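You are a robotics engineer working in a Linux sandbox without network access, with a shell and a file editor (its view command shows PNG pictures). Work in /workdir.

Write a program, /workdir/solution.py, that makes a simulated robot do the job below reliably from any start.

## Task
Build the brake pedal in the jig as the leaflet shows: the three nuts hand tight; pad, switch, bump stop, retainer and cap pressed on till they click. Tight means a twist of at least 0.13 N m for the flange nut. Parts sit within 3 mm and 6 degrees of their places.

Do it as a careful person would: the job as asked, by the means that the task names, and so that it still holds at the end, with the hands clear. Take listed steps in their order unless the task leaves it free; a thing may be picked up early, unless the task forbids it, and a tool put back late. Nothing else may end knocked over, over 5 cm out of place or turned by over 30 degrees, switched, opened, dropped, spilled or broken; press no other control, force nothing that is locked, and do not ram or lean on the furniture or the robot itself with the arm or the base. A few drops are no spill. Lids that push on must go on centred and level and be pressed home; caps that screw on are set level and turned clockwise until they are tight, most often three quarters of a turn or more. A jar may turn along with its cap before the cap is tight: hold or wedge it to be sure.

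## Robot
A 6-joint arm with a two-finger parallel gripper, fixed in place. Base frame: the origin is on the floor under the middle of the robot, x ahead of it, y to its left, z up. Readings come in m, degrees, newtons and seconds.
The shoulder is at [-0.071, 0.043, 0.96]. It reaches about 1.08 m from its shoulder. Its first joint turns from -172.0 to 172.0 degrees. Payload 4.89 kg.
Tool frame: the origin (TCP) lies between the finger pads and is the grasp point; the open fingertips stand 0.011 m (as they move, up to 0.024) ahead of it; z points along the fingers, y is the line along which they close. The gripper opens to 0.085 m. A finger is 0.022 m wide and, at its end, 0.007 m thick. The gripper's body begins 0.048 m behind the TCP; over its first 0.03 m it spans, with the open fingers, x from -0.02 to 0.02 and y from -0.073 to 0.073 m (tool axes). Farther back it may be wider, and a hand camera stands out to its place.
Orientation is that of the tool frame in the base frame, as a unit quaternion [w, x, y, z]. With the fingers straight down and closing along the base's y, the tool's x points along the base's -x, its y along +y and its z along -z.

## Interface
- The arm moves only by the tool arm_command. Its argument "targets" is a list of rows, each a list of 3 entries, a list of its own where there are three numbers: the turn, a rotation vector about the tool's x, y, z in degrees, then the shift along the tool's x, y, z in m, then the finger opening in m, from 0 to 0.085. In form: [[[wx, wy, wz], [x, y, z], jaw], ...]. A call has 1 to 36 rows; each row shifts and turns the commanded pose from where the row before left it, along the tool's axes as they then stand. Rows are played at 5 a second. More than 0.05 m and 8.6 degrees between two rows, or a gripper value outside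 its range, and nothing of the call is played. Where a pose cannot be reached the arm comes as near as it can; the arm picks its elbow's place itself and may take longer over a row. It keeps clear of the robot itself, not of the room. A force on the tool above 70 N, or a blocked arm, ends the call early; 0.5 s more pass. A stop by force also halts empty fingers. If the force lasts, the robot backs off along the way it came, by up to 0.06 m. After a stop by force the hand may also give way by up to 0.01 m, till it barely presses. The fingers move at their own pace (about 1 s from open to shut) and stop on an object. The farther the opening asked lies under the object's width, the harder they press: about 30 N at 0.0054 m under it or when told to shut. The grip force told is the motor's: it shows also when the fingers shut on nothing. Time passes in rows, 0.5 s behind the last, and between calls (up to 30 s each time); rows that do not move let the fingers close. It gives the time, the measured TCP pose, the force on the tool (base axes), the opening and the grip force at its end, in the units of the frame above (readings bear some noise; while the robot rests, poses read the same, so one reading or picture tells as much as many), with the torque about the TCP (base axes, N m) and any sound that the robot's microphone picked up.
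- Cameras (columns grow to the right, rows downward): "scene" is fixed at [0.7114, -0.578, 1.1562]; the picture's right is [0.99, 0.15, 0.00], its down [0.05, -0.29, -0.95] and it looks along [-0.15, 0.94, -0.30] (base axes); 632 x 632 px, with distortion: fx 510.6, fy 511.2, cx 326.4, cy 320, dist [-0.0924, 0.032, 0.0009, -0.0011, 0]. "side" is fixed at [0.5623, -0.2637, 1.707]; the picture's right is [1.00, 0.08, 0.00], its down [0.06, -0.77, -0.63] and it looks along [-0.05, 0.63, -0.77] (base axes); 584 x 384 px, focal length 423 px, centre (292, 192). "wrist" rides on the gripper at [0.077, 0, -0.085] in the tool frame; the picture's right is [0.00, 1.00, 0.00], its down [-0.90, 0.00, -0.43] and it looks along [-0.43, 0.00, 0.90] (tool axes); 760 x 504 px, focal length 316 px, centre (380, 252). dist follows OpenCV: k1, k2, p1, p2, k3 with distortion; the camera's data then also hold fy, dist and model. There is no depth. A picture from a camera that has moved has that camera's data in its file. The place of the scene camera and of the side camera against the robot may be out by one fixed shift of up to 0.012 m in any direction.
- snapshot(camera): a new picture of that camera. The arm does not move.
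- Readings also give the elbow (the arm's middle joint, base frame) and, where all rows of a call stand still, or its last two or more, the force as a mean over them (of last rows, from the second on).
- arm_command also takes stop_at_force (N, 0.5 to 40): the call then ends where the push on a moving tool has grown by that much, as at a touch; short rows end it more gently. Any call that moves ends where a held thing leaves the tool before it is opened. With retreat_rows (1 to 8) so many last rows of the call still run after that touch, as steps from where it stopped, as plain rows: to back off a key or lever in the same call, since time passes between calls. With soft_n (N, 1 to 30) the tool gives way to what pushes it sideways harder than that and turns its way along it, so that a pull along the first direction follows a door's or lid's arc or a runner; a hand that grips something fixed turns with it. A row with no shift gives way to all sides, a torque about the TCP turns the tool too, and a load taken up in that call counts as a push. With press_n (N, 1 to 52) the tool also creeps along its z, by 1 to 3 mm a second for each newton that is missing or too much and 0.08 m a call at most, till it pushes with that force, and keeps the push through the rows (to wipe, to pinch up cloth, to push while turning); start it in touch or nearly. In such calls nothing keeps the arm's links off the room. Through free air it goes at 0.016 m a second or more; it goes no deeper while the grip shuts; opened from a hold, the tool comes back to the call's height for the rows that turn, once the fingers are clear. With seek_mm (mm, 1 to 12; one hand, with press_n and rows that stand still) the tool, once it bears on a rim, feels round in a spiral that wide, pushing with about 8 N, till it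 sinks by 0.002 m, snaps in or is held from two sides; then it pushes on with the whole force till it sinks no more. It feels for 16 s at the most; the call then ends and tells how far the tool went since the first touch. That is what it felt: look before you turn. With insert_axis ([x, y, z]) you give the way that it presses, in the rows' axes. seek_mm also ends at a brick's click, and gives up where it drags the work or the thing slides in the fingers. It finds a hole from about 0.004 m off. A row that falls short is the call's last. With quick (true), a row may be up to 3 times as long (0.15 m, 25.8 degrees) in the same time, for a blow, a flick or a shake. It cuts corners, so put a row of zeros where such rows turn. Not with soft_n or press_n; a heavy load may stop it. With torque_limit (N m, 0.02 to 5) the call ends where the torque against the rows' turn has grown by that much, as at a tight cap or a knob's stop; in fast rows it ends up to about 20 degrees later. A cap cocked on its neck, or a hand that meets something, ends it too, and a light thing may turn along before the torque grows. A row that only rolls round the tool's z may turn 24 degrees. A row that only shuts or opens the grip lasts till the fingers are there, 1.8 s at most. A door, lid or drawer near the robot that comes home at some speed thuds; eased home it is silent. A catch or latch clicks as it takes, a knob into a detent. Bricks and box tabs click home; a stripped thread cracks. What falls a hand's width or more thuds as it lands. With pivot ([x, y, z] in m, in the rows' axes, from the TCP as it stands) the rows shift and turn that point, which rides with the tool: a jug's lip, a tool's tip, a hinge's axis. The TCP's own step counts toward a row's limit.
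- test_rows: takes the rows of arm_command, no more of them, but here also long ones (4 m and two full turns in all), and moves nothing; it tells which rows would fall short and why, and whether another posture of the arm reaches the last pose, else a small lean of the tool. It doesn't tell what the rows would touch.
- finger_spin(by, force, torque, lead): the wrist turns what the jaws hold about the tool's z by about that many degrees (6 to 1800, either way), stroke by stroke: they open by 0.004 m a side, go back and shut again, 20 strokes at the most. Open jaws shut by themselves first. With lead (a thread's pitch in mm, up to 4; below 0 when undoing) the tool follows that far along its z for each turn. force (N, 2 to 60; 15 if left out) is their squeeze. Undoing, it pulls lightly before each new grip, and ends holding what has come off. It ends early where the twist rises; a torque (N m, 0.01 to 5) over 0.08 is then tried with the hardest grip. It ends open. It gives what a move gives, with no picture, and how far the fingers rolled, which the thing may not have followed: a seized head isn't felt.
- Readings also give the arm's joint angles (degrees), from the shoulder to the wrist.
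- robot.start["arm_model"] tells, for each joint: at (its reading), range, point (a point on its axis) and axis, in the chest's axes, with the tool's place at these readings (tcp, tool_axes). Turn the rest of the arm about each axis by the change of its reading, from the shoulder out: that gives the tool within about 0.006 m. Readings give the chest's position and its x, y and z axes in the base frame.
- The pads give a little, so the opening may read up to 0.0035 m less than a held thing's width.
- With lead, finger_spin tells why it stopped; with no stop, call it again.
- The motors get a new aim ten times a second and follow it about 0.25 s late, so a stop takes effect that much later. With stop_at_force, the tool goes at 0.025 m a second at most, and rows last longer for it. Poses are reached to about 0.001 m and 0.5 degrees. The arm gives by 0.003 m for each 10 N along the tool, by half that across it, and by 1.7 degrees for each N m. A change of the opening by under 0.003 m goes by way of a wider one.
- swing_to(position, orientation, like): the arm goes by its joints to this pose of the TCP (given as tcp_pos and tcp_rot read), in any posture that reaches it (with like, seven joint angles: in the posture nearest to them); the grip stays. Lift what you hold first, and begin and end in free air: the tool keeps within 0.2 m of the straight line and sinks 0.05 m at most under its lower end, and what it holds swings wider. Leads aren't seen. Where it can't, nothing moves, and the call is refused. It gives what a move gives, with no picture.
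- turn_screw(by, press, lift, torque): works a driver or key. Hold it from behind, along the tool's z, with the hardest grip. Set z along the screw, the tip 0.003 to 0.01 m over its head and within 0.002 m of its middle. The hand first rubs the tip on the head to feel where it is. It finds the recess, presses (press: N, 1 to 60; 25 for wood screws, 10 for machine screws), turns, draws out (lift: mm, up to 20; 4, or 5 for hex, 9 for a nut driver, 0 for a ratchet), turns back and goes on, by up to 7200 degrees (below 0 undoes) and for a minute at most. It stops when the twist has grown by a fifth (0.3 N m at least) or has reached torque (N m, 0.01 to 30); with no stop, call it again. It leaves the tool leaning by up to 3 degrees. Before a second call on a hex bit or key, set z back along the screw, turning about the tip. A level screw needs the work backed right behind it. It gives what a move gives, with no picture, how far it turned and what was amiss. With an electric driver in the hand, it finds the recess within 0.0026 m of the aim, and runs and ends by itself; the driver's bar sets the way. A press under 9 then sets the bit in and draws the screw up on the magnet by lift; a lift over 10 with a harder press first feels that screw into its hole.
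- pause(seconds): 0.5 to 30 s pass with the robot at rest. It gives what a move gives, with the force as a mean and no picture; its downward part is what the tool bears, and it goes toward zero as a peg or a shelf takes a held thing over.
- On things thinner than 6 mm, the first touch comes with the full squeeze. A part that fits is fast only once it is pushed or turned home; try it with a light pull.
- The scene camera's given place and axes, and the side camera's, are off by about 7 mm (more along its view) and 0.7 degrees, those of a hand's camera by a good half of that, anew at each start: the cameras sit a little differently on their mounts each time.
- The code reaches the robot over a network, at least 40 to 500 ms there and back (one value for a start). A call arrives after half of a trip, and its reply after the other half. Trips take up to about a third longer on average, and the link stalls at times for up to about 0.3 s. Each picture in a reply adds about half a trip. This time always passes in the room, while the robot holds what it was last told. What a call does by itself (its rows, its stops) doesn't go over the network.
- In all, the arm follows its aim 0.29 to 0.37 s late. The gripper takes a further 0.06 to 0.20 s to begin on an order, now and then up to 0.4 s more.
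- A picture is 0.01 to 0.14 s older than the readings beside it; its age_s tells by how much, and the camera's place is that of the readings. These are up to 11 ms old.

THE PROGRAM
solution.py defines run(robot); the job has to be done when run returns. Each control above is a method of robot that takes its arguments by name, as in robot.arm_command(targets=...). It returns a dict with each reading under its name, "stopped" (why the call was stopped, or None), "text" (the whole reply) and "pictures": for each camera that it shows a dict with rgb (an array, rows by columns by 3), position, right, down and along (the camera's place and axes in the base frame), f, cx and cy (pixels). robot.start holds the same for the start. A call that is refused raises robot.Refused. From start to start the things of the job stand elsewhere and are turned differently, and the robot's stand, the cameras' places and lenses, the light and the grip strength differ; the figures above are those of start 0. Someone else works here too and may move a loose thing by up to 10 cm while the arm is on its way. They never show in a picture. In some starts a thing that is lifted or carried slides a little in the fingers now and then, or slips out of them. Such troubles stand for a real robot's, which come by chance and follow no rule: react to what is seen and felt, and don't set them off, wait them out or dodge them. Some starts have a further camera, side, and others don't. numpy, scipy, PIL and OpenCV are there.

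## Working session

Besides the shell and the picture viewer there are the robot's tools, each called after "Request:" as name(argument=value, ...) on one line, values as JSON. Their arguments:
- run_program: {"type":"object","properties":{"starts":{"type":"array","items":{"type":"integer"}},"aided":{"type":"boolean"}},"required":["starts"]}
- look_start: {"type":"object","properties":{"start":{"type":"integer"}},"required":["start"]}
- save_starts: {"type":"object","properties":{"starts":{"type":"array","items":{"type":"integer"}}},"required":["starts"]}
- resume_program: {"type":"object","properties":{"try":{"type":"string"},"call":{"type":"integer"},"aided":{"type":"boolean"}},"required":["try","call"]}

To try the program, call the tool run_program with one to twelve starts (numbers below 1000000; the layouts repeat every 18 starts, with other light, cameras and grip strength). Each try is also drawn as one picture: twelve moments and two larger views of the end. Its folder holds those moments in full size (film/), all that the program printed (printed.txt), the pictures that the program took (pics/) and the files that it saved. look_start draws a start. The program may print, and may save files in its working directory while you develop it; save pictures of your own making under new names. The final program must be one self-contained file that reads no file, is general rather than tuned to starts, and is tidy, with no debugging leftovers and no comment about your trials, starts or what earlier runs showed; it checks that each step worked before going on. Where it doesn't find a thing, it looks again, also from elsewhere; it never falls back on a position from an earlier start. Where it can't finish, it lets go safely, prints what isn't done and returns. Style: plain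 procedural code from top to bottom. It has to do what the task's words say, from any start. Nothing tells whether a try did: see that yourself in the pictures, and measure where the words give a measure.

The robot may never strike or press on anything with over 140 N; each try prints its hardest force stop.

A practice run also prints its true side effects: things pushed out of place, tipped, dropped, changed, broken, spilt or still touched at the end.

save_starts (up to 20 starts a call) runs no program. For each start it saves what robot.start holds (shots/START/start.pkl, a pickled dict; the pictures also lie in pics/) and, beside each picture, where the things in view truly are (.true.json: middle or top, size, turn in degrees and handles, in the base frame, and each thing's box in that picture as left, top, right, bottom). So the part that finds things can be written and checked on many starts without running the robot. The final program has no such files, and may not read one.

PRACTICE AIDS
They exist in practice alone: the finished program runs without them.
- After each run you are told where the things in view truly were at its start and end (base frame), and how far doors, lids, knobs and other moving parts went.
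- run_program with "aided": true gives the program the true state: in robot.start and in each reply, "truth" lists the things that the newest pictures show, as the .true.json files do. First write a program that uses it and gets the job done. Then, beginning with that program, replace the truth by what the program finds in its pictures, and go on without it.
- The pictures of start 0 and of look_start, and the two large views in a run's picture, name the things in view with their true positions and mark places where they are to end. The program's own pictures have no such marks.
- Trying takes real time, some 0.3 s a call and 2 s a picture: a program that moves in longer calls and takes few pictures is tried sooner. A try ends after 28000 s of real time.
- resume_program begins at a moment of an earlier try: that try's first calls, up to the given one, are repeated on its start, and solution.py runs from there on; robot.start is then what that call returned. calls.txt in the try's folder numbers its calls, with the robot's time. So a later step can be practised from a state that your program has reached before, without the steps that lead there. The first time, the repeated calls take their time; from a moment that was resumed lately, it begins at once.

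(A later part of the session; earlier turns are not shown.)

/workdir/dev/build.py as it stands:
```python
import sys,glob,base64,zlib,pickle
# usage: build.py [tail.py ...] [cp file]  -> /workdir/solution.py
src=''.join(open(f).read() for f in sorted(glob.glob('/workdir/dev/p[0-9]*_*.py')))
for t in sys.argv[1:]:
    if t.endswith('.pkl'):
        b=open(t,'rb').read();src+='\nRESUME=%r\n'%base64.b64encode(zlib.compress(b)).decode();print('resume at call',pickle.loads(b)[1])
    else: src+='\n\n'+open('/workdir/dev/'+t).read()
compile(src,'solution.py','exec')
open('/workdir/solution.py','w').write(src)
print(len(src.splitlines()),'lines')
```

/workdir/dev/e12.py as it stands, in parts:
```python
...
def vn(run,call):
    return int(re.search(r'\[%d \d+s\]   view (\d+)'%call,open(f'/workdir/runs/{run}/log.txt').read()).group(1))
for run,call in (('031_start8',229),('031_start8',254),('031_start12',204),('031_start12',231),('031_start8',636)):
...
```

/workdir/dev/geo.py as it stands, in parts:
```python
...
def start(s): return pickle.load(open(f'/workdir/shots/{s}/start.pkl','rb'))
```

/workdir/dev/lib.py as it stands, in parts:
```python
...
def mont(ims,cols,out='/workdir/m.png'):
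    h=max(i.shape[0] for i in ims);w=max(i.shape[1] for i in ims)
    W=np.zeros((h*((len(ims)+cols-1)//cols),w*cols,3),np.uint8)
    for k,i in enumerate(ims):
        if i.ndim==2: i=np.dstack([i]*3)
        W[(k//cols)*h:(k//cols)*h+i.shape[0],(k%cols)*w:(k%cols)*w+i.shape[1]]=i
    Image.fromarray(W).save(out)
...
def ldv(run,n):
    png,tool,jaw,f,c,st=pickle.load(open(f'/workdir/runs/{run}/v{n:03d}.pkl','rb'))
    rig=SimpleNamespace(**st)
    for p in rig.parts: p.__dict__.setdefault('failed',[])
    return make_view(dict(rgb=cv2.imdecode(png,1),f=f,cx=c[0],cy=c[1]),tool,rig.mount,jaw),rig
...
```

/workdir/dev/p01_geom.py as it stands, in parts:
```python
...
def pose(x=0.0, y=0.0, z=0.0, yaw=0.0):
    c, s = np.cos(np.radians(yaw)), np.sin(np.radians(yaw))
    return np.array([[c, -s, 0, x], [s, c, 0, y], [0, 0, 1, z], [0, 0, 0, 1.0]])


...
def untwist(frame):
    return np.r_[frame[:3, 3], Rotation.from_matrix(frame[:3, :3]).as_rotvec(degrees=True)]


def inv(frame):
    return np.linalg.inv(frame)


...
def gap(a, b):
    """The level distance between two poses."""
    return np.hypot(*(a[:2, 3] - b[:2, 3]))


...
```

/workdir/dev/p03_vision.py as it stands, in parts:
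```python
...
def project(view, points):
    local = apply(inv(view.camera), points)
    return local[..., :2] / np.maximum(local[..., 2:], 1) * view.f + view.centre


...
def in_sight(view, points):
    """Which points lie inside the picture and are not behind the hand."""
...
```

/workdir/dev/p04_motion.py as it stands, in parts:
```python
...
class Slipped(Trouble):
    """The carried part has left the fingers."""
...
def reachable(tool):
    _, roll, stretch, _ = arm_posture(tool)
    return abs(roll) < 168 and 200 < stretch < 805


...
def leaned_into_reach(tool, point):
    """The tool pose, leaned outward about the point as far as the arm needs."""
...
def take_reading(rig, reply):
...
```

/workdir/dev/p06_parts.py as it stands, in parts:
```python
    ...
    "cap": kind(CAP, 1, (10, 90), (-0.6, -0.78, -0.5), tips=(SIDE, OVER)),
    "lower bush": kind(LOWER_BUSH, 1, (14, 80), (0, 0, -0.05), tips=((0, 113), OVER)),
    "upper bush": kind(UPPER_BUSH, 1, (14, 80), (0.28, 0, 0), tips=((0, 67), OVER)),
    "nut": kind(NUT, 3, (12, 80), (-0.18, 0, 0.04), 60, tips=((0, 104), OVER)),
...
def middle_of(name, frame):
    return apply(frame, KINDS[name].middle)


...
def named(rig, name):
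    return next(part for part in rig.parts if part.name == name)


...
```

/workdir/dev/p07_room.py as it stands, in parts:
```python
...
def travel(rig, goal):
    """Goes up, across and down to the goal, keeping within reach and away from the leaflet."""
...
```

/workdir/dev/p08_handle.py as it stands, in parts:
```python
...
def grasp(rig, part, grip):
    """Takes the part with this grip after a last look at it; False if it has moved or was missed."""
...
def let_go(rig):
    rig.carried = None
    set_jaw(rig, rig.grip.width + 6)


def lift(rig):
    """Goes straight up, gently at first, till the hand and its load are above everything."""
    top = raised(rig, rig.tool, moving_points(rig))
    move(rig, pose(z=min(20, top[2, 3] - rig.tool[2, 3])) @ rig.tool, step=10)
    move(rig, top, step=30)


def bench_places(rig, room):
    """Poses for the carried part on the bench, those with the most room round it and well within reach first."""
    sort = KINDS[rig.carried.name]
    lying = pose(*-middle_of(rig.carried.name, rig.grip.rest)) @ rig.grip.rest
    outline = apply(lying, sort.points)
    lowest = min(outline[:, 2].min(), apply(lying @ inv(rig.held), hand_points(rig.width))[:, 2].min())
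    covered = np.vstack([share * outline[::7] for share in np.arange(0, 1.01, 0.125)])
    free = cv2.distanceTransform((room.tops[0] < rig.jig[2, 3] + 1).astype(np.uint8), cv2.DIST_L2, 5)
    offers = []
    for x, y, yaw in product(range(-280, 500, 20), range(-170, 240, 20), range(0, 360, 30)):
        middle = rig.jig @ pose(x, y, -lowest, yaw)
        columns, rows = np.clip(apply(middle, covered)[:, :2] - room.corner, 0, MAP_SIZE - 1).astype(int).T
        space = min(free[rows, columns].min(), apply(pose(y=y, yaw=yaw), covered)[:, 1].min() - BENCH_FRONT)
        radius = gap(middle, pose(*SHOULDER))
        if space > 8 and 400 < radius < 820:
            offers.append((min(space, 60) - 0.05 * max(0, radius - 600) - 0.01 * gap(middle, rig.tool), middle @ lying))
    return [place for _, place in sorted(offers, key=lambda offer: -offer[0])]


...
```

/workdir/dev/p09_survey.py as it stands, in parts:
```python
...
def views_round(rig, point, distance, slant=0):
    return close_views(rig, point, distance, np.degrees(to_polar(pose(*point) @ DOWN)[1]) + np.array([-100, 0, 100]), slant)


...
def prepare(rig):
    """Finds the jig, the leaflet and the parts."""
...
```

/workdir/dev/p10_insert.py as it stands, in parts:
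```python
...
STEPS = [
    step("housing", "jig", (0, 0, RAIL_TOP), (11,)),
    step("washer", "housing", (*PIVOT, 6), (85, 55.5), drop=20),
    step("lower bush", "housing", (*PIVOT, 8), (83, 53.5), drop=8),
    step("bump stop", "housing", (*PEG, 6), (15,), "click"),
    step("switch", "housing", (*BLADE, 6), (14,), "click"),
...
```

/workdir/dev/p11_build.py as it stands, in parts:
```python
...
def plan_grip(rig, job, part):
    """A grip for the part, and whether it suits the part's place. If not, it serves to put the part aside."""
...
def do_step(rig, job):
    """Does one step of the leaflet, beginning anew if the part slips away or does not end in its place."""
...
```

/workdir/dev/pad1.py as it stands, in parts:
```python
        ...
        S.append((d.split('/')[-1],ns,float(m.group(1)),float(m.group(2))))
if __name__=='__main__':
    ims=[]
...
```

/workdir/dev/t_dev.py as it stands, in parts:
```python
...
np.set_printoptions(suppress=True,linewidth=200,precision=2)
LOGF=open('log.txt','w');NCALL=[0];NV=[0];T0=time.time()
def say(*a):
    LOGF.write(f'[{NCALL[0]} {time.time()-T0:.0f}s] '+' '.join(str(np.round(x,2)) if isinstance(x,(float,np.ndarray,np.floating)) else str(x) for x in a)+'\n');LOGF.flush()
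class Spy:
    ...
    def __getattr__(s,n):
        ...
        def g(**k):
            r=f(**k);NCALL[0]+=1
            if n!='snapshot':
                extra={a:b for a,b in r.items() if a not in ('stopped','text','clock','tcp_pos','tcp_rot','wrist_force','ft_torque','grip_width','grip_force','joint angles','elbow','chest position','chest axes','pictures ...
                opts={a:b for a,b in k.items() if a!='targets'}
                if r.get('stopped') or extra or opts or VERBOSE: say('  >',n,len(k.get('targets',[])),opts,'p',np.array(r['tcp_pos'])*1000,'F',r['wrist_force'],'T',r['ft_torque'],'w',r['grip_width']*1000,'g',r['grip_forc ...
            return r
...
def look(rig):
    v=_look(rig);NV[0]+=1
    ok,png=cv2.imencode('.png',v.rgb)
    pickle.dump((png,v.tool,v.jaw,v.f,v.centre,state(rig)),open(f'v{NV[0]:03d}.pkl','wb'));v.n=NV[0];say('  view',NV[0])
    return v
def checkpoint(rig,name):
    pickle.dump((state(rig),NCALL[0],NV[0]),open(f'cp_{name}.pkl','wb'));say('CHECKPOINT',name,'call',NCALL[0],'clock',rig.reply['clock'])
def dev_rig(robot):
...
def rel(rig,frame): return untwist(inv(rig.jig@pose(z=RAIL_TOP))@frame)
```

```bash
cd /workdir/dev; sed -i 's/if space > 8 and 400/if space > 5 and 400/' p08_handle.py; cat > t_drop.py <<'E'
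DROP=[None]
_play=play
def play(rig,frames,**options):
    if DROP[0] is not None and rig.carried and not options:
        if DROP[0]<len(frames):
            k=DROP[0];DROP[0]=None;frames=frames[:k+2][-36:];k=max(0,len(frames)-2)
            steps=[untwist(inv(a)@b) for a,b in zip([rig.tool,*frames],frames)]
            rows=[[s[3:].tolist(),(s[:3]/1000).tolist(),(rig.jaw if i<k else min(85,rig.grip.width+8))/1000] for i,s in enumerate(steps)]
            take_reading(rig,rig.robot.arm_command(targets=rows));rig.jaw=rig.grip.width+8
            say('DROPPED',rig.carried.name,rel(rig,rig.tool@rig.held))
            raise Slipped('dropped')
        DROP[0]-=len(frames)
    return _play(rig,frames,**options)
def arm_drop(rig,job,rng):
    part=min([p for p in rig.parts if p.name==job.name and not p.fitted and p.frame is not None],key=lambda p:gap(p.frame,place_of(rig,job)),default=None)
    far=gap(part.frame,place_of(rig,job)) if part else 300
    DROP[0]=int(rng.integers(3,10+max(far/35,6)))
E
cat > t_e.py <<'E'
_place_of=place_of
def place_of(rig,job):
    if job.base!='jig' and not named(rig,job.base).fitted:
        return rig.jig@pose(z=22+12*(job.base=='arm'))@job.place
    return _place_of(rig,job)
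def run(robot):
    global VERBOSE
    rig,resumed=dev_rig(robot)
    rng=np.random.default_rng(int(abs(sum(robot.start['tcp_pos']))*1e5))
    prepare(rig);checkpoint(rig,'prepared')
    K=int(rng.choice([0,1,1,3,5,6]));print('K',K)
    VERBOSE=True
    try:
        for k in range(K):
            say('=== STEP',k,STEPS[k].name)
            do_step(rig,STEPS[k]);checkpoint(rig,f'done{k}')
    except Exception as e:
        say(traceback.format_exc());print('FAILED',repr(e)[:150]);return
    order=[k for k in [0,5,14,7,12,18,4,10,2,3,15,1,6,9,8,19,11,16] if k>=K][:14]
    for k in order:
        job=STEPS[k];say('=== DROP',k,job.name)
        try:
            parts=[p for p in rig.parts if p.name==job.name and not p.fitted and p.frame is not None]
            if not parts: continue
            part=parts[0];grip,suits=plan_grip(rig,job,part)
            if grip is None or not grasp(rig,part,grip): say('MISSED');continue
            DROP[0]=int(rng.integers(3,10+max(gap(rig.tool,place_of(rig,job))/35,6)))
            lift(rig)
            goal=place_of(rig,job)
            for _ in range(4): travel(rig,leaned_into_reach(pose(z=job.gates[0]+22)@goal@inv(rig.held),goal[:3,3]) if reachable(goal@inv(rig.held)) else pose(*(goal[:2,3]-rig.tool[:2,3]))@rig.tool);DROP[0]=0
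        except Slipped:
            part.seen=(rig.tool@rig.held)[:3,3];DROP[0]=None
            let_go(rig);lift(rig);n=NV[0]
            checkpoint(rig,f'drop{k}')
            try: views_round(rig,np.r_[part.seen[:2],rig.jig[2,3]],260)
            except Exception: say(traceback.format_exc())
            say('VIEWS',job.name,n+1,NV[0])
        except Exception as e:
            say(traceback.format_exc());DROP[0]=None
            if rig.carried: let_go(rig)
            lift(rig)
    print('end')
E
python - <<'E'
s=open('/workdir/dev/t_dev.py').read()
s=s.replace("            r=f(**k);NCALL[0]+=1\n","            r=f(**k);NCALL[0]+=1\n            if n=='snapshot': TRUTH[0]=r.get('truth')\n").replace("LOGF=open","TRUTH=[None];LOGF=open")
s=s.replace("v.n=NV[0];say","pickle.dump(TRUTH[0],open(f't{NV[0]:03d}.pkl','wb'));v.n=NV[0];say")
open('/workdir/dev/t_dev.py','w').write(s)
E
python build.py t_dev.py t_drop.py t_e.py
```

```text
1899 lines
```

Request:
run_program(starts=[3,10,15,16,18,22,27,30], aided=true)

```text
start 3: the program ran to its end; ended at 826 s after 348 calls; force stops 0; side effects: none; picture: runs/033_start3/film.png
truly, at the start (base frame, m): pedal housing middle [0.823, 0.424, 0.786], turned -39.0 degrees; bare pedal arm middle [0.454, 0.178, 0.763], turned -64.0 degrees; thrust washer middle [0.46, -0.145, 0.753], turned -90.0 degrees; flanged bush middle [0.813, -0.262, 0.748], turned 30.0 degrees; spacer tube middle [0.524, -0.293, 0.768], turned 103.0 degrees; thrust washer middle [0.45, -0.205, 0.753], turned -98.0 degrees; flanged bush middle [0.535, -0.183, 0.748], turned -104.0 degrees; spacer tube middle [0.795, -0.106, 0.768], turned -11.0 degrees; push rod middle [0.446, 0.47, 0.745], turned -173.0 degrees; spring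 sleeve middle [0.588, -0.217, 0.748], turned -69.0 degrees; return spring middle [0.66, -0.329, 0.747], turned 117.0 degrees; housing cover middle [0.59, 0.467, 0.751], turned -115.0 degrees; ribbed pad middle [0.815, -0.169, 0.765], turned 159.0 degrees; rod retainer middle [0.773, -0.005, 0.746], turned 51.0 degrees; bump stop middle [0.599, -0.14, 0.754], turned -148.0 degrees; stop lamp switch middle [0.749, -0.246, 0.755], turned -165.0 degrees
truly, at the end (base frame, m): pedal housing middle [0.622, 0.19, 0.808], turned -90.0 degrees; bare pedal arm middle [0.456, 0.178, 0.763], turned -60.0 degrees; thrust washer middle [0.615, 0.215, 0.769], turned -73.0 degrees; flanged bush middle [0.615, 0.215, 0.778], turned 71.0 degrees; spacer tube middle [0.666, -0.008, 0.78], turned 35.0 degrees; thrust washer middle [0.45, -0.205, 0.753], turned -98.0 degrees; flanged bush middle [0.609, -0.022, 0.76], turned -155.0 degrees; spacer tube middle [0.784, -0.074, 0.748], turned 27.0 degrees; push rod middle [0.443, 0.53, 0.745], turned 146.0 degrees; spring sleeve middle [0.587, -0.218, 0.748], turned -76.0 degrees; return spring middle [0.705, -0.217, 0.745], turned 81.0 degrees; housing cover middle [0.598, 0.463, 0.751], turned -108.0 degrees; ribbed pad middle [0.825, -0.192, 0.765], turned -42.0 degrees; rod retainer middle [0.774, -0.004, 0.746], turned 55.0 degrees; bump stop middle [0.533, -0.135, 0.754], turned -149.0 degrees; stop lamp switch middle [0.898, -0.282, 0.755], turned 5.0 degrees
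K 3
end

start 10: the program ran to its end; ended at 666 s after 318 calls; force stops 0; side effects: none; picture: runs/033_start10/film.png
truly, at the start (base frame, m): pedal housing middle [0.3, 0.716, 0.786], turned 132.0 degrees; bare pedal arm middle [0.328, 0.363, 0.763], turned -45.0 degrees; thrust washer middle [0.499, 0.152, 0.753], turned -45.0 degrees; flanged bush middle [0.544, 0.183, 0.748], turned -41.0 degrees; spacer tube middle [0.578, 0.048, 0.768], turned -2.0 degrees; thrust washer middle [0.533, 0.108, 0.753], turned -36.0 degrees; flanged bush middle [0.595, 0.156, 0.748], turned -39.0 degrees; spacer tube middle [0.667, 0.353, 0.768], turned 27.0 degrees; push rod middle [0.133, 0.511, 0.745], turned -141.0 degrees; spring sleeve middle [0.655, 0.003, 0.748], turned 118.0 degrees; return spring middle [0.645, 0.238, 0.747], turned -39.0 degrees; housing cover middle [0.159, 0.591, 0.751], turned -48.0 degrees; ribbed pad middle [0.885, 0.195, 0.765], turned 134.0 degrees; rod retainer middle [0.441, 0.178, 0.746], turned -163.0 degrees; bump stop middle [0.46, 0.241, 0.754], turned -138.0 degrees; stop lamp switch middle [0.723, 0.135, 0.755], turned 96.0 degrees
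truly, at the end (base frame, m): pedal housing middle [0.377, 0.504, 0.808], turned -45.0 degrees; bare pedal arm middle [0.344, 0.376, 0.763], turned -39.0 degrees; thrust washer middle [0.522, 0.243, 0.741], turned -77.0 degrees; flanged bush middle [0.544, 0.182, 0.748], turned -38.0 degrees; spacer tube middle [0.578, 0.047, 0.768], turned -23.0 degrees; thrust washer middle [0.533, 0.108, 0.753], turned -36.0 degrees; flanged bush middle [0.406, 0.439, 0.776], turned -10.0 degrees; spacer tube middle [0.667, 0.353, 0.768], turned 27.0 degrees; push rod middle [0.131, 0.554, 0.749], turned 163.0 degrees; spring sleeve middle [0.655, 0.005, 0.748], turned 120.0 degrees; return spring middle [0.721, 0.211, 0.747], turned -41.0 degrees; housing cover middle [0.163, 0.596, 0.751], turned -47.0 degrees; ribbed pad middle [0.866, 0.222, 0.748], turned -36.0 degrees; rod retainer middle [0.442, 0.177, 0.746], turned -163.0 degrees; bump stop middle [0.458, 0.252, 0.754], turned -129.0 degrees; stop lamp switch middle [0.754, 0.081, 0.75], turned -25.0 degrees
K 1
end

start 15: the program ran to its end; ended at 677 s after 281 calls; force stops 0; side effects: none; picture: runs/033_start15/film.png
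truly, at the start (base frame, m): pedal housing middle [0.465, 0.853, 0.786], turned -50.0 degrees; bare pedal arm middle [0.441, 0.41, 0.763], turned -41.0 degrees; thrust washer middle [0.64, 0.223, 0.753], turned -45.0 degrees; flanged bush middle [0.815, 0.261, 0.748], turned 62.0 degrees; spacer tube middle [0.851, 0.226, 0.768], turned -122.0 degrees; thrust washer middle [0.682, 0.185, 0.753], turned -54.0 degrees; flanged bush middle [0.711, 0.302, 0.748], turned -37.0 degrees; spacer tube middle [0.797, 0.192, 0.768], turned -93.0 degrees; push rod middle [0.236, 0.624, 0.745], turned -100.0 degrees; spring sleeve middle [0.776, 0.093, 0.748], turned -120.0 degrees; return spring middle [1.005, 0.368, 0.747], turned -63.0 degrees; housing cover middle [0.322, 0.731, 0.751], turned 122.0 degrees; ribbed pad middle [0.766, 0.534, 0.765], turned 96.0 degrees; rod retainer middle [0.713, 0.364, 0.746], turned 147.0 degrees; bump stop middle [0.929, 0.294, 0.754], turned -83.0 degrees; stop lamp switch middle [0.821, 0.429, 0.755], turned -132.0 degrees
truly, at the end (base frame, m): pedal housing middle [0.518, 0.575, 0.808], turned -45.0 degrees; bare pedal arm middle [0.451, 0.419, 0.763], turned -39.0 degrees; thrust washer middle [0.64, 0.223, 0.753], turned -45.0 degrees; flanged bush middle [0.812, 0.26, 0.748], turned 55.0 degrees; spacer tube middle [0.832, 0.241, 0.748], turned 173.0 degrees; thrust washer middle [0.683, 0.185, 0.753], turned -51.0 degrees; flanged bush middle [0.771, 0.273, 0.748], turned 152.0 degrees; spacer tube middle [0.797, 0.192, 0.768], turned -93.0 degrees; push rod middle [0.215, 0.657, 0.745], turned 48.0 degrees; spring sleeve middle [0.822, 0.144, 0.748], turned -101.0 degrees; return spring middle [0.891, 0.364, 0.746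], turned -58.0 degrees; housing cover middle [0.328, 0.722, 0.751], turned 119.0 degrees; ribbed pad middle [0.837, 0.532, 0.748], turned 113.0 degrees; bump stop middle [0.88, 0.336, 0.748], turned -170.0 degrees; stop lamp switch middle [0.821, 0.429, 0.755], turned -127.0 degrees; shaft cap middle [0.826, 0.321, 0.746], turned 169.0 degrees
K 1
end

start 16: the program ran to its end; ended at 673 s after 306 calls; force stops 0; side effects: none; picture: runs/033_start16/film.png
truly, at the start (base frame, m): pedal housing middle [0.371, 0.865, 0.786], turned -110.0 degrees; bare pedal arm middle [0.412, 0.481, 0.763], turned -20.0 degrees; thrust washer middle [0.573, 0.295, 0.753], turned -50.0 degrees; flanged bush middle [0.674, 0.242, 0.748], turned -159.0 degrees; spacer tube middle [0.608, 0.395, 0.768], turned -115.0 degrees; thrust washer middle [0.614, 0.25, 0.753], turned -39.0 degrees; flanged bush middle [0.701, 0.359, 0.748], turned -69.0 degrees; spacer tube middle [0.929, 0.465, 0.768], turned 82.0 degrees; push rod middle [0.192, 0.649, 0.745], turned -137.0 degrees; spring sleeve middle [0.708, 0.172, 0.748], turned 37.0 degrees; return spring middle [0.773, 0.548, 0.747], turned -48.0 degrees; housing cover middle [0.256, 0.728, 0.751], turned -35.0 degrees; ribbed pad middle [0.897, 0.52, 0.765], turned -147.0 degrees; rod retainer middle [0.535, 0.344, 0.746], turned 36.0 degrees; bump stop middle [0.827, 0.435, 0.754], turned -147.0 degrees; stop lamp switch middle [0.863, 0.245, 0.755], turned -129.0 degrees
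truly, at the end (base frame, m): pedal housing middle [0.447, 0.646, 0.808], turned -45.0 degrees; bare pedal arm middle [0.396, 0.468, 0.757], turned -20.0 degrees; thrust washer middle [0.573, 0.295, 0.753], turned -50.0 degrees; flanged bush middle [0.674, 0.257, 0.748], turned -167.0 degrees; spacer tube middle [0.608, 0.395, 0.768], turned -115.0 degrees; thrust washer middle [0.638, 0.392, 0.752], turned 137.0 degrees; flanged bush middle [0.703, 0.356, 0.748], turned -68.0 degrees; spacer tube middle [0.922, 0.494, 0.748], turned 13.0 degrees; push rod middle [0.192, 0.655, 0.747], turned -50.0 degrees; spring sleeve middle [0.691, 0.322, 0.749], turned 70.0 degrees; return spring middle [0.737, 0.521, 0.772], turned -62.0 degrees; housing cover middle [0.261, 0.736, 0.751], turned -32.0 degrees; ribbed pad middle [0.863, 0.473, 0.748], turned -94.0 degrees; rod retainer middle [0.534, 0.344, 0.746], turned 32.0 degrees; bump stop middle [0.828, 0.425, 0.754], turned -152.0 degrees; stop lamp switch middle [0.804, 0.351, 0.75], turned 126.0 degrees
K 1
end

start 18: the program ran to its end; ended at 798 s after 415 calls; force stops 0; side effects: none; picture: runs/033_start18/film.png
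truly, at the start (base frame, m): pedal housing middle [0.414, 0.863, 0.786], turned 121.0 degrees; bare pedal arm middle [0.432, 0.414, 0.763], turned -39.0 degrees; thrust washer middle [0.633, 0.215, 0.753], turned -43.0 degrees; flanged bush middle [0.77, 0.19, 0.748], turned 48.0 degrees; spacer tube middle [0.935, 0.369, 0.768], turned -79.0 degrees; thrust washer middle [0.681, 0.182, 0.753], turned -45.0 degrees; flanged bush middle [0.786, 0.247, 0.748], turned -53.0 degrees; spacer tube middle [0.84, 0.285, 0.768], turned -38.0 degrees; push rod middle [0.214, 0.629, 0.745], turned -120.0 degrees; spring sleeve middle [0.69, 0.13, 0.748], turned 46.0 degrees; return spring middle [0.712, 0.348, 0.748], turned -4.0 degrees; housing cover middle [0.285, 0.704, 0.751], turned -32.0 degrees; ribbed pad middle [0.903, 0.249, 0.765], turned 122.0 degrees; rod retainer middle [0.744, 0.222, 0.746], turned -158.0 degrees; bump stop middle [0.772, 0.524, 0.754], turned 81.0 degrees; stop lamp switch middle [0.708, 0.568, 0.755], turned 72.0 degrees
truly, at the end (base frame, m): pedal housing middle [0.518, 0.575, 0.808], turned -45.0 degrees; bare pedal arm middle [0.578, 0.485, 0.797], turned -45.0 degrees; thrust washer middle [0.495, 0.587, 0.769], turned -37.0 degrees; flanged bush middle [0.495, 0.587, 0.778], turned 83.0 degrees; spacer tube middle [0.777, 0.559, 0.748], turned 155.0 degrees; thrust washer middle [0.681, 0.182, 0.753], turned -45.0 degrees; flanged bush middle [0.749, 0.321, 0.748], turned -72.0 degrees; spacer tube middle [0.838, 0.287, 0.768], turned -23.0 degrees; push rod middle [0.391, 0.631, 0.745], turned -80.0 degrees; spring sleeve middle [0.549, 0.226, 0.748], turned -7.0 degrees; return spring middle [0.709, 0.369, 0.759], turned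 -39.0 degrees; housing cover middle [0.287, 0.707, 0.751], turned -34.0 degrees; ribbed pad middle [0.901, 0.25, 0.765], turned 121.0 degrees; rod retainer middle [0.743, 0.224, 0.746], turned -166.0 degrees; bump stop middle [0.504, 0.544, 0.782], turned 103.0 degrees; stop lamp switch middle [0.527, 0.502, 0.783], turned -46.0 degrees
K 6
end

start 22: the program ran to its end; ended at 702 s after 331 calls; force stops 0; side effects: none; picture: runs/033_start22/film.png
truly, at the start (base frame, m): pedal housing middle [0.347, 0.691, 0.786], turned -172.0 degrees; bare pedal arm middle [0.327, 0.377, 0.763], turned -37.0 degrees; thrust washer middle [0.506, 0.159, 0.753], turned -43.0 degrees; flanged bush middle [0.613, 0.032, 0.748], turned 121.0 degrees; spacer tube middle [0.507, 0.063, 0.768], turned 125.0 degrees; thrust washer middle [0.542, 0.116, 0.753], turned -31.0 degrees; flanged bush middle [0.589, 0.171, 0.748], turned -75.0 degrees; spacer tube middle [0.638, 0.066, 0.768], turned -60.0 degrees; push rod middle [0.074, 0.56, 0.745], turned -134.0 degrees; spring sleeve middle [0.594, 0.247, 0.748], turned -72.0 degrees; return spring middle [0.796, 0.176, 0.747], turned -146.0 degrees; housing cover middle [0.09, 0.663, 0.751], turned -53.0 degrees; ribbed pad middle [0.625, 0.292, 0.765], turned 137.0 degrees; rod retainer middle [0.526, 0.2, 0.746], turned -79.0 degrees; bump stop middle [0.617, 0.218, 0.754], turned -135.0 degrees; stop lamp switch middle [0.675, 0.347, 0.755], turned 80.0 degrees
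truly, at the end (base frame, m): pedal housing middle [0.376, 0.504, 0.808], turned -45.0 degrees; bare pedal arm middle [0.341, 0.39, 0.763], turned -38.0 degrees; thrust washer middle [0.481, 0.162, 0.745], turned -60.0 degrees; flanged bush middle [0.485, 0.401, 0.76], turned 98.0 degrees; spacer tube middle [0.507, 0.063, 0.768], turned 125.0 degrees; thrust washer middle [0.542, 0.116, 0.753], turned -31.0 degrees; flanged bush middle [0.589, 0.173, 0.748], turned -58.0 degrees; spacer tube middle [0.597, 0.067, 0.748], turned -92.0 degrees; push rod middle [0.06, 0.563, 0.745], turned 16.0 degrees; spring sleeve middle [0.602, 0.142, 0.748], turned 126.0 degrees; return spring middle [0.582, 0.495, 0.747], turned -44.0 degrees; housing cover middle [0.092, 0.665, 0.751], turned -53.0 degrees; ribbed pad middle [0.658, 0.256, 0.774], turned 43.0 degrees; rod retainer middle [0.526, 0.201, 0.746], turned -78.0 degrees; bump stop middle [0.619, 0.218, 0.754], turned -139.0 degrees; stop lamp switch middle [0.68, 0.389, 0.75], turned -57.0 degrees
K 1
end

start 27: the program ran to its end; ended at 674 s after 310 calls; force stops 0; side effects: none; picture: runs/033_start27/film.png
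truly, at the start (base frame, m): pedal housing middle [0.397, 0.915, 0.786], turned -136.0 degrees; bare pedal arm middle [0.37, 0.458, 0.763], turned -43.0 degrees; thrust washer middle [0.534, 0.258, 0.753], turned -45.0 degrees; flanged bush middle [0.726, 0.468, 0.748], turned 65.0 degrees; spacer tube middle [0.594, 0.31, 0.768], turned -46.0 degrees; thrust washer middle [0.576, 0.222, 0.753], turned -47.0 degrees; flanged bush middle [0.646, 0.337, 0.748], turned -50.0 degrees; spacer tube middle [0.777, 0.502, 0.768], turned 127.0 degrees; push rod middle [0.166, 0.649, 0.745], turned -126.0 degrees; spring sleeve middle [0.79, 0.373, 0.748], turned -84.0 degrees; return spring middle [0.765, 0.205, 0.747], turned -109.0 degrees; housing cover middle [0.254, 0.806, 0.751], turned -54.0 degrees; ribbed pad middle [0.693, 0.582, 0.765], turned 128.0 degrees; rod retainer middle [0.616, 0.24, 0.746], turned -118.0 degrees; bump stop middle [0.685, 0.13, 0.754], turned -6.0 degrees; stop lamp switch middle [0.643, 0.187, 0.755], turned -97.0 degrees
truly, at the end (base frame, m): pedal housing middle [0.412, 0.61, 0.808], turned -45.0 degrees; bare pedal arm middle [0.384, 0.468, 0.763], turned -39.0 degrees; thrust washer middle [0.534, 0.258, 0.753], turned -45.0 degrees; flanged bush middle [0.696, 0.441, 0.754], turned 70.0 degrees; spacer tube middle [0.607, 0.422, 0.76], turned -42.0 degrees; thrust washer middle [0.601, 0.189, 0.741], turned -20.0 degrees; flanged bush middle [0.644, 0.336, 0.748], turned -68.0 degrees; spacer tube middle [0.777, 0.502, 0.768], turned 127.0 degrees; push rod middle [0.16, 0.678, 0.745], turned -160.0 degrees; spring sleeve middle [0.667, 0.489, 0.748], turned -124.0 degrees; return spring middle [0.654, 0.272, 0.746],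 turned -86.0 degrees; housing cover middle [0.322, 0.779, 0.751], turned -31.0 degrees; ribbed pad middle [0.632, 0.517, 0.765], turned 132.0 degrees; rod retainer middle [0.627, 0.246, 0.749], turned -72.0 degrees; bump stop middle [0.719, 0.273, 0.754], turned -18.0 degrees; stop lamp switch middle [0.719, 0.162, 0.755], turned -88.0 degrees
K 1
end

start 30: the program ran to its end; ended at 911 s after 418 calls; force stops 0; side effects: none; picture: runs/033_start30/film.png
truly, at the start (base frame, m): pedal housing middle [0.475, 0.725, 0.786], turned -122.0 degrees; bare pedal arm middle [0.468, 0.359, 0.763], turned -46.0 degrees; thrust washer middle [0.64, 0.144, 0.752], turned -45.0 degrees; flanged bush middle [0.596, 0.232, 0.748], turned -143.0 degrees; spacer tube middle [0.723, 0.48, 0.768], turned -15.0 degrees; thrust washer middle [0.681, 0.111, 0.753], turned -45.0 degrees; flanged bush middle [0.742, 0.195, 0.748], turned -30.0 degrees; spacer tube middle [0.699, 0.224, 0.768], turned 160.0 degrees; push rod middle [0.215, 0.642, 0.745], turned -118.0 degrees; spring sleeve middle [0.763, 0.079, 0.748], turned 106.0 degrees; return spring middle [0.919, 0.105, 0.747], turned -59.0 degrees; housing cover middle [0.287, 0.807, 0.751], turned -44.0 degrees; ribbed pad middle [0.881, 0.002, 0.765], turned 177.0 degrees; rod retainer middle [0.848, 0.36, 0.746], turned -118.0 degrees; bump stop middle [0.851, 0.23, 0.754], turned -124.0 degrees; stop lamp switch middle [0.77, 0.297, 0.755], turned -159.0 degrees
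truly, at the end (base frame, m): pedal housing middle [0.518, 0.504, 0.808], turned -45.0 degrees; bare pedal arm middle [0.479, 0.363, 0.754], turned -39.0 degrees; thrust washer middle [0.495, 0.516, 0.769], turned 59.0 degrees; flanged bush middle [0.495, 0.516, 0.778], turned -106.0 degrees; spacer tube middle [0.722, 0.478, 0.768], turned 11.0 degrees; thrust washer middle [0.681, 0.111, 0.753], turned -45.0 degrees; flanged bush middle [0.788, 0.178, 0.748], turned 76.0 degrees; spacer tube middle [0.657, 0.346, 0.78], turned 97.0 degrees; push rod middle [0.239, 0.645, 0.745], turned -123.0 degrees; spring sleeve middle [0.756, 0.111, 0.748], turned 122.0 degrees; return spring middle [0.855, 0.4, 0.767], turned -4.0 degrees; housing cover middle [0.422, 0.687, 0.751], turned -51.0 degrees; ribbed pad middle [0.881, 0.0, 0.765], turned 179.0 degrees; rod retainer middle [0.848, 0.36, 0.746], turned -118.0 degrees; bump stop middle [0.824, 0.289, 0.754], turned 163.0 degrees; stop lamp switch middle [0.757, 0.306, 0.755], turned -146.0 degrees
K 3
end
```

```bash
cd /workdir/dev; cat > drops.py <<'E'
from lib import *
import re
TN={'housing':'pedal housing','arm':'bare pedal arm','washer':'thrust washer','lower bush':'flanged bush','upper bush':'flanged bush','spacer':'spacer tube','rod':'push rod','sleeve':'spring sleeve','spring':'return spring','cover':'housing cover','pad':'ribbed pad','retainer':'rod retainer','bump stop':'bump stop','switch':'stop lamp switch','cap':'shaft cap','nut':'nut'}
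D=[]
for d in sorted(glob.glob('/workdir/runs/033_*')):
    t=open(d+'/log.txt').read()
    for m in re.finditer(r'CHECKPOINT drop(\d+) call (\d+)(?:(?!CHECKPOINT).)*?VIEWS ([a-z ]+) (\d+) (\d+)',t,re.S):
        D.append(SimpleNamespace(run=d.split('/')[-1],k=int(m.group(1)),call=int(m.group(2)),name=m.group(3),ns=list(range(int(m.group(4)),int(m.group(5))+1))))
def truth(d,rig):
    T={}
    for n in d.ns:
        for t in pickle.load(open(f'/workdir/runs/{d.run}/t{n:03d}.pkl','rb')) or []:
            if TN[d.name] in t.get('name',t.get('thing','')): p=np.array(t['middle'])*1000;T[tuple(np.round(p/6))]=p
    known=[middle_of(p.name,p.frame) for p in rig.parts if p.frame is not None and TN.get(p.name)==TN[d.name]]
    c=[p for p in T.values() if all(np.linalg.norm(p-k)>5 for k in known)]
    seen=[p for p in rig.parts if p.name==d.name and p.frame is None and p.seen is not None][-1].seen
    return (min(c,key=lambda p:np.hypot(*(p-seen)[:2])) if c else None),seen
if __name__=='__main__':
    print(pickle.load(open(f'/workdir/runs/{D[0].run}/t{D[0].ns[0]:03d}.pkl','rb'))[0])
    ims=[]
    for i,d in sorted(enumerate(D),key=lambda e:e[1].k):
        V=[ldv(d.run,n) for n in d.ns];rig=V[0][1];p,seen=truth(d,rig)
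        c=p if p is not None else np.r_[seen[:2],745]
        vs=[v for v,_ in V if in_sight(v,c[None])[0]] or [V[0][0]]
        v=min(vs,key=lambda v:np.linalg.norm(project(v,c)-[380,200]));u=project(v,c)
        s=(0.45 if d.name in('arm','housing') else 0.8 if d.name in('cover','rod','spring') or p is None else 1.6)
        im=cv2.warpAffine(np.clip(v.image*0.5+v.rgb*0.5,0,255).astype(np.uint8),np.array([[s,0,75-u[0]*s],[0,s,75-u[1]*s]]),(150,150),flags=cv2.INTER_CUBIC)
        cv2.putText(im,f'{i} {d.name[:7]}',(2,11),0,0.4,(255,0,0),1,cv2.LINE_AA)
        cv2.putText(im,f'h{seen[2]-740:.0f} '+(f'd{np.hypot(*(p-seen)[:2]):.0f} z{p[2]-740:.0f}' if p is not None else '?'),(2,146),0,0.4,(255,0,0),1,cv2.LINE_AA);ims.append(im)
    mont(ims,12)
E
python drops.py
```

```text
{'name': 'pedal housing', 'centre': [0.377, 0.504, 0.808], 'size': [0.16, 0.121, 0.092], 'yaw': -45.0, 'tilt': 0, 'foot_top_z': [0.762, 0.853]}Traceback (most recent call last):
  File "/workdir/dev/drops.py", line 22, in <module>
    V=[ldv(d.run,n) for n in d.ns];rig=V[0][1];p,seen=truth(d,rig)
                                                      ~~~~~^^^^^^^
  File "/workdir/dev/drops.py", line 13, in truth
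    if TN[d.name] in t.get('name',t.get('thing','')): p=np.array(t['middle'])*1000;T[tuple(np.round(p/6))]=p
                                                                 ~^^^^^^^^^^
KeyError: 'middle'
```

View /workdir/m.png

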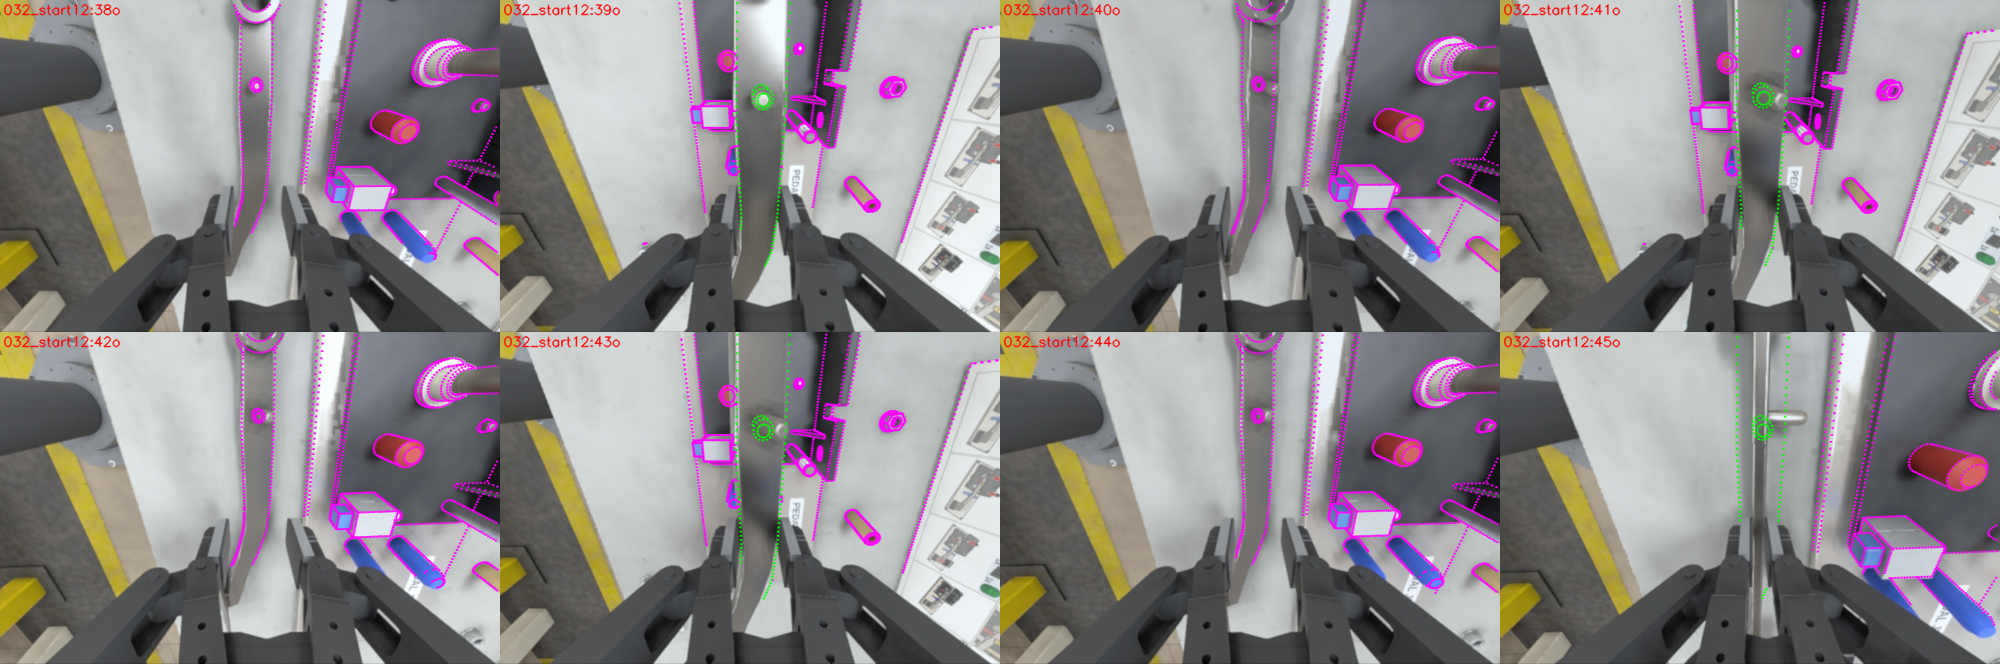

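```bash
cd /workdir/dev; python - <<'E'
s=open('drops.py').read()
s=s.replace("p=np.array(t['middle'])*1000;T[tuple(np.round(p/6))]=p","p=np.array(t['centre'])*1000;T[tuple(np.round(p/6))]=np.r_[p,t.get('tilt',0)]")
s=s.replace("np.linalg.norm(p-k)>5","np.linalg.norm(p[:3]-k)>5")
s=s.replace("    return (min(c,key=lambda p:np.hypot(*(p-seen)[:2])) if c else None),seen","    p=min(c,key=lambda p:np.hypot(*(p[:2]-seen[:2]))) if c else None\n    d.tilt=None if p is None else p[3]\n    return (None if p is None else p[:3]),seen")
s=s.replace("z{p[2]-740:.0f}'","z{p[2]-740:.0f} t{d.tilt:.0f}'")
open('drops.py','w').write(s)
E
python drops.py >/dev/null
```

```text
(no output)
```

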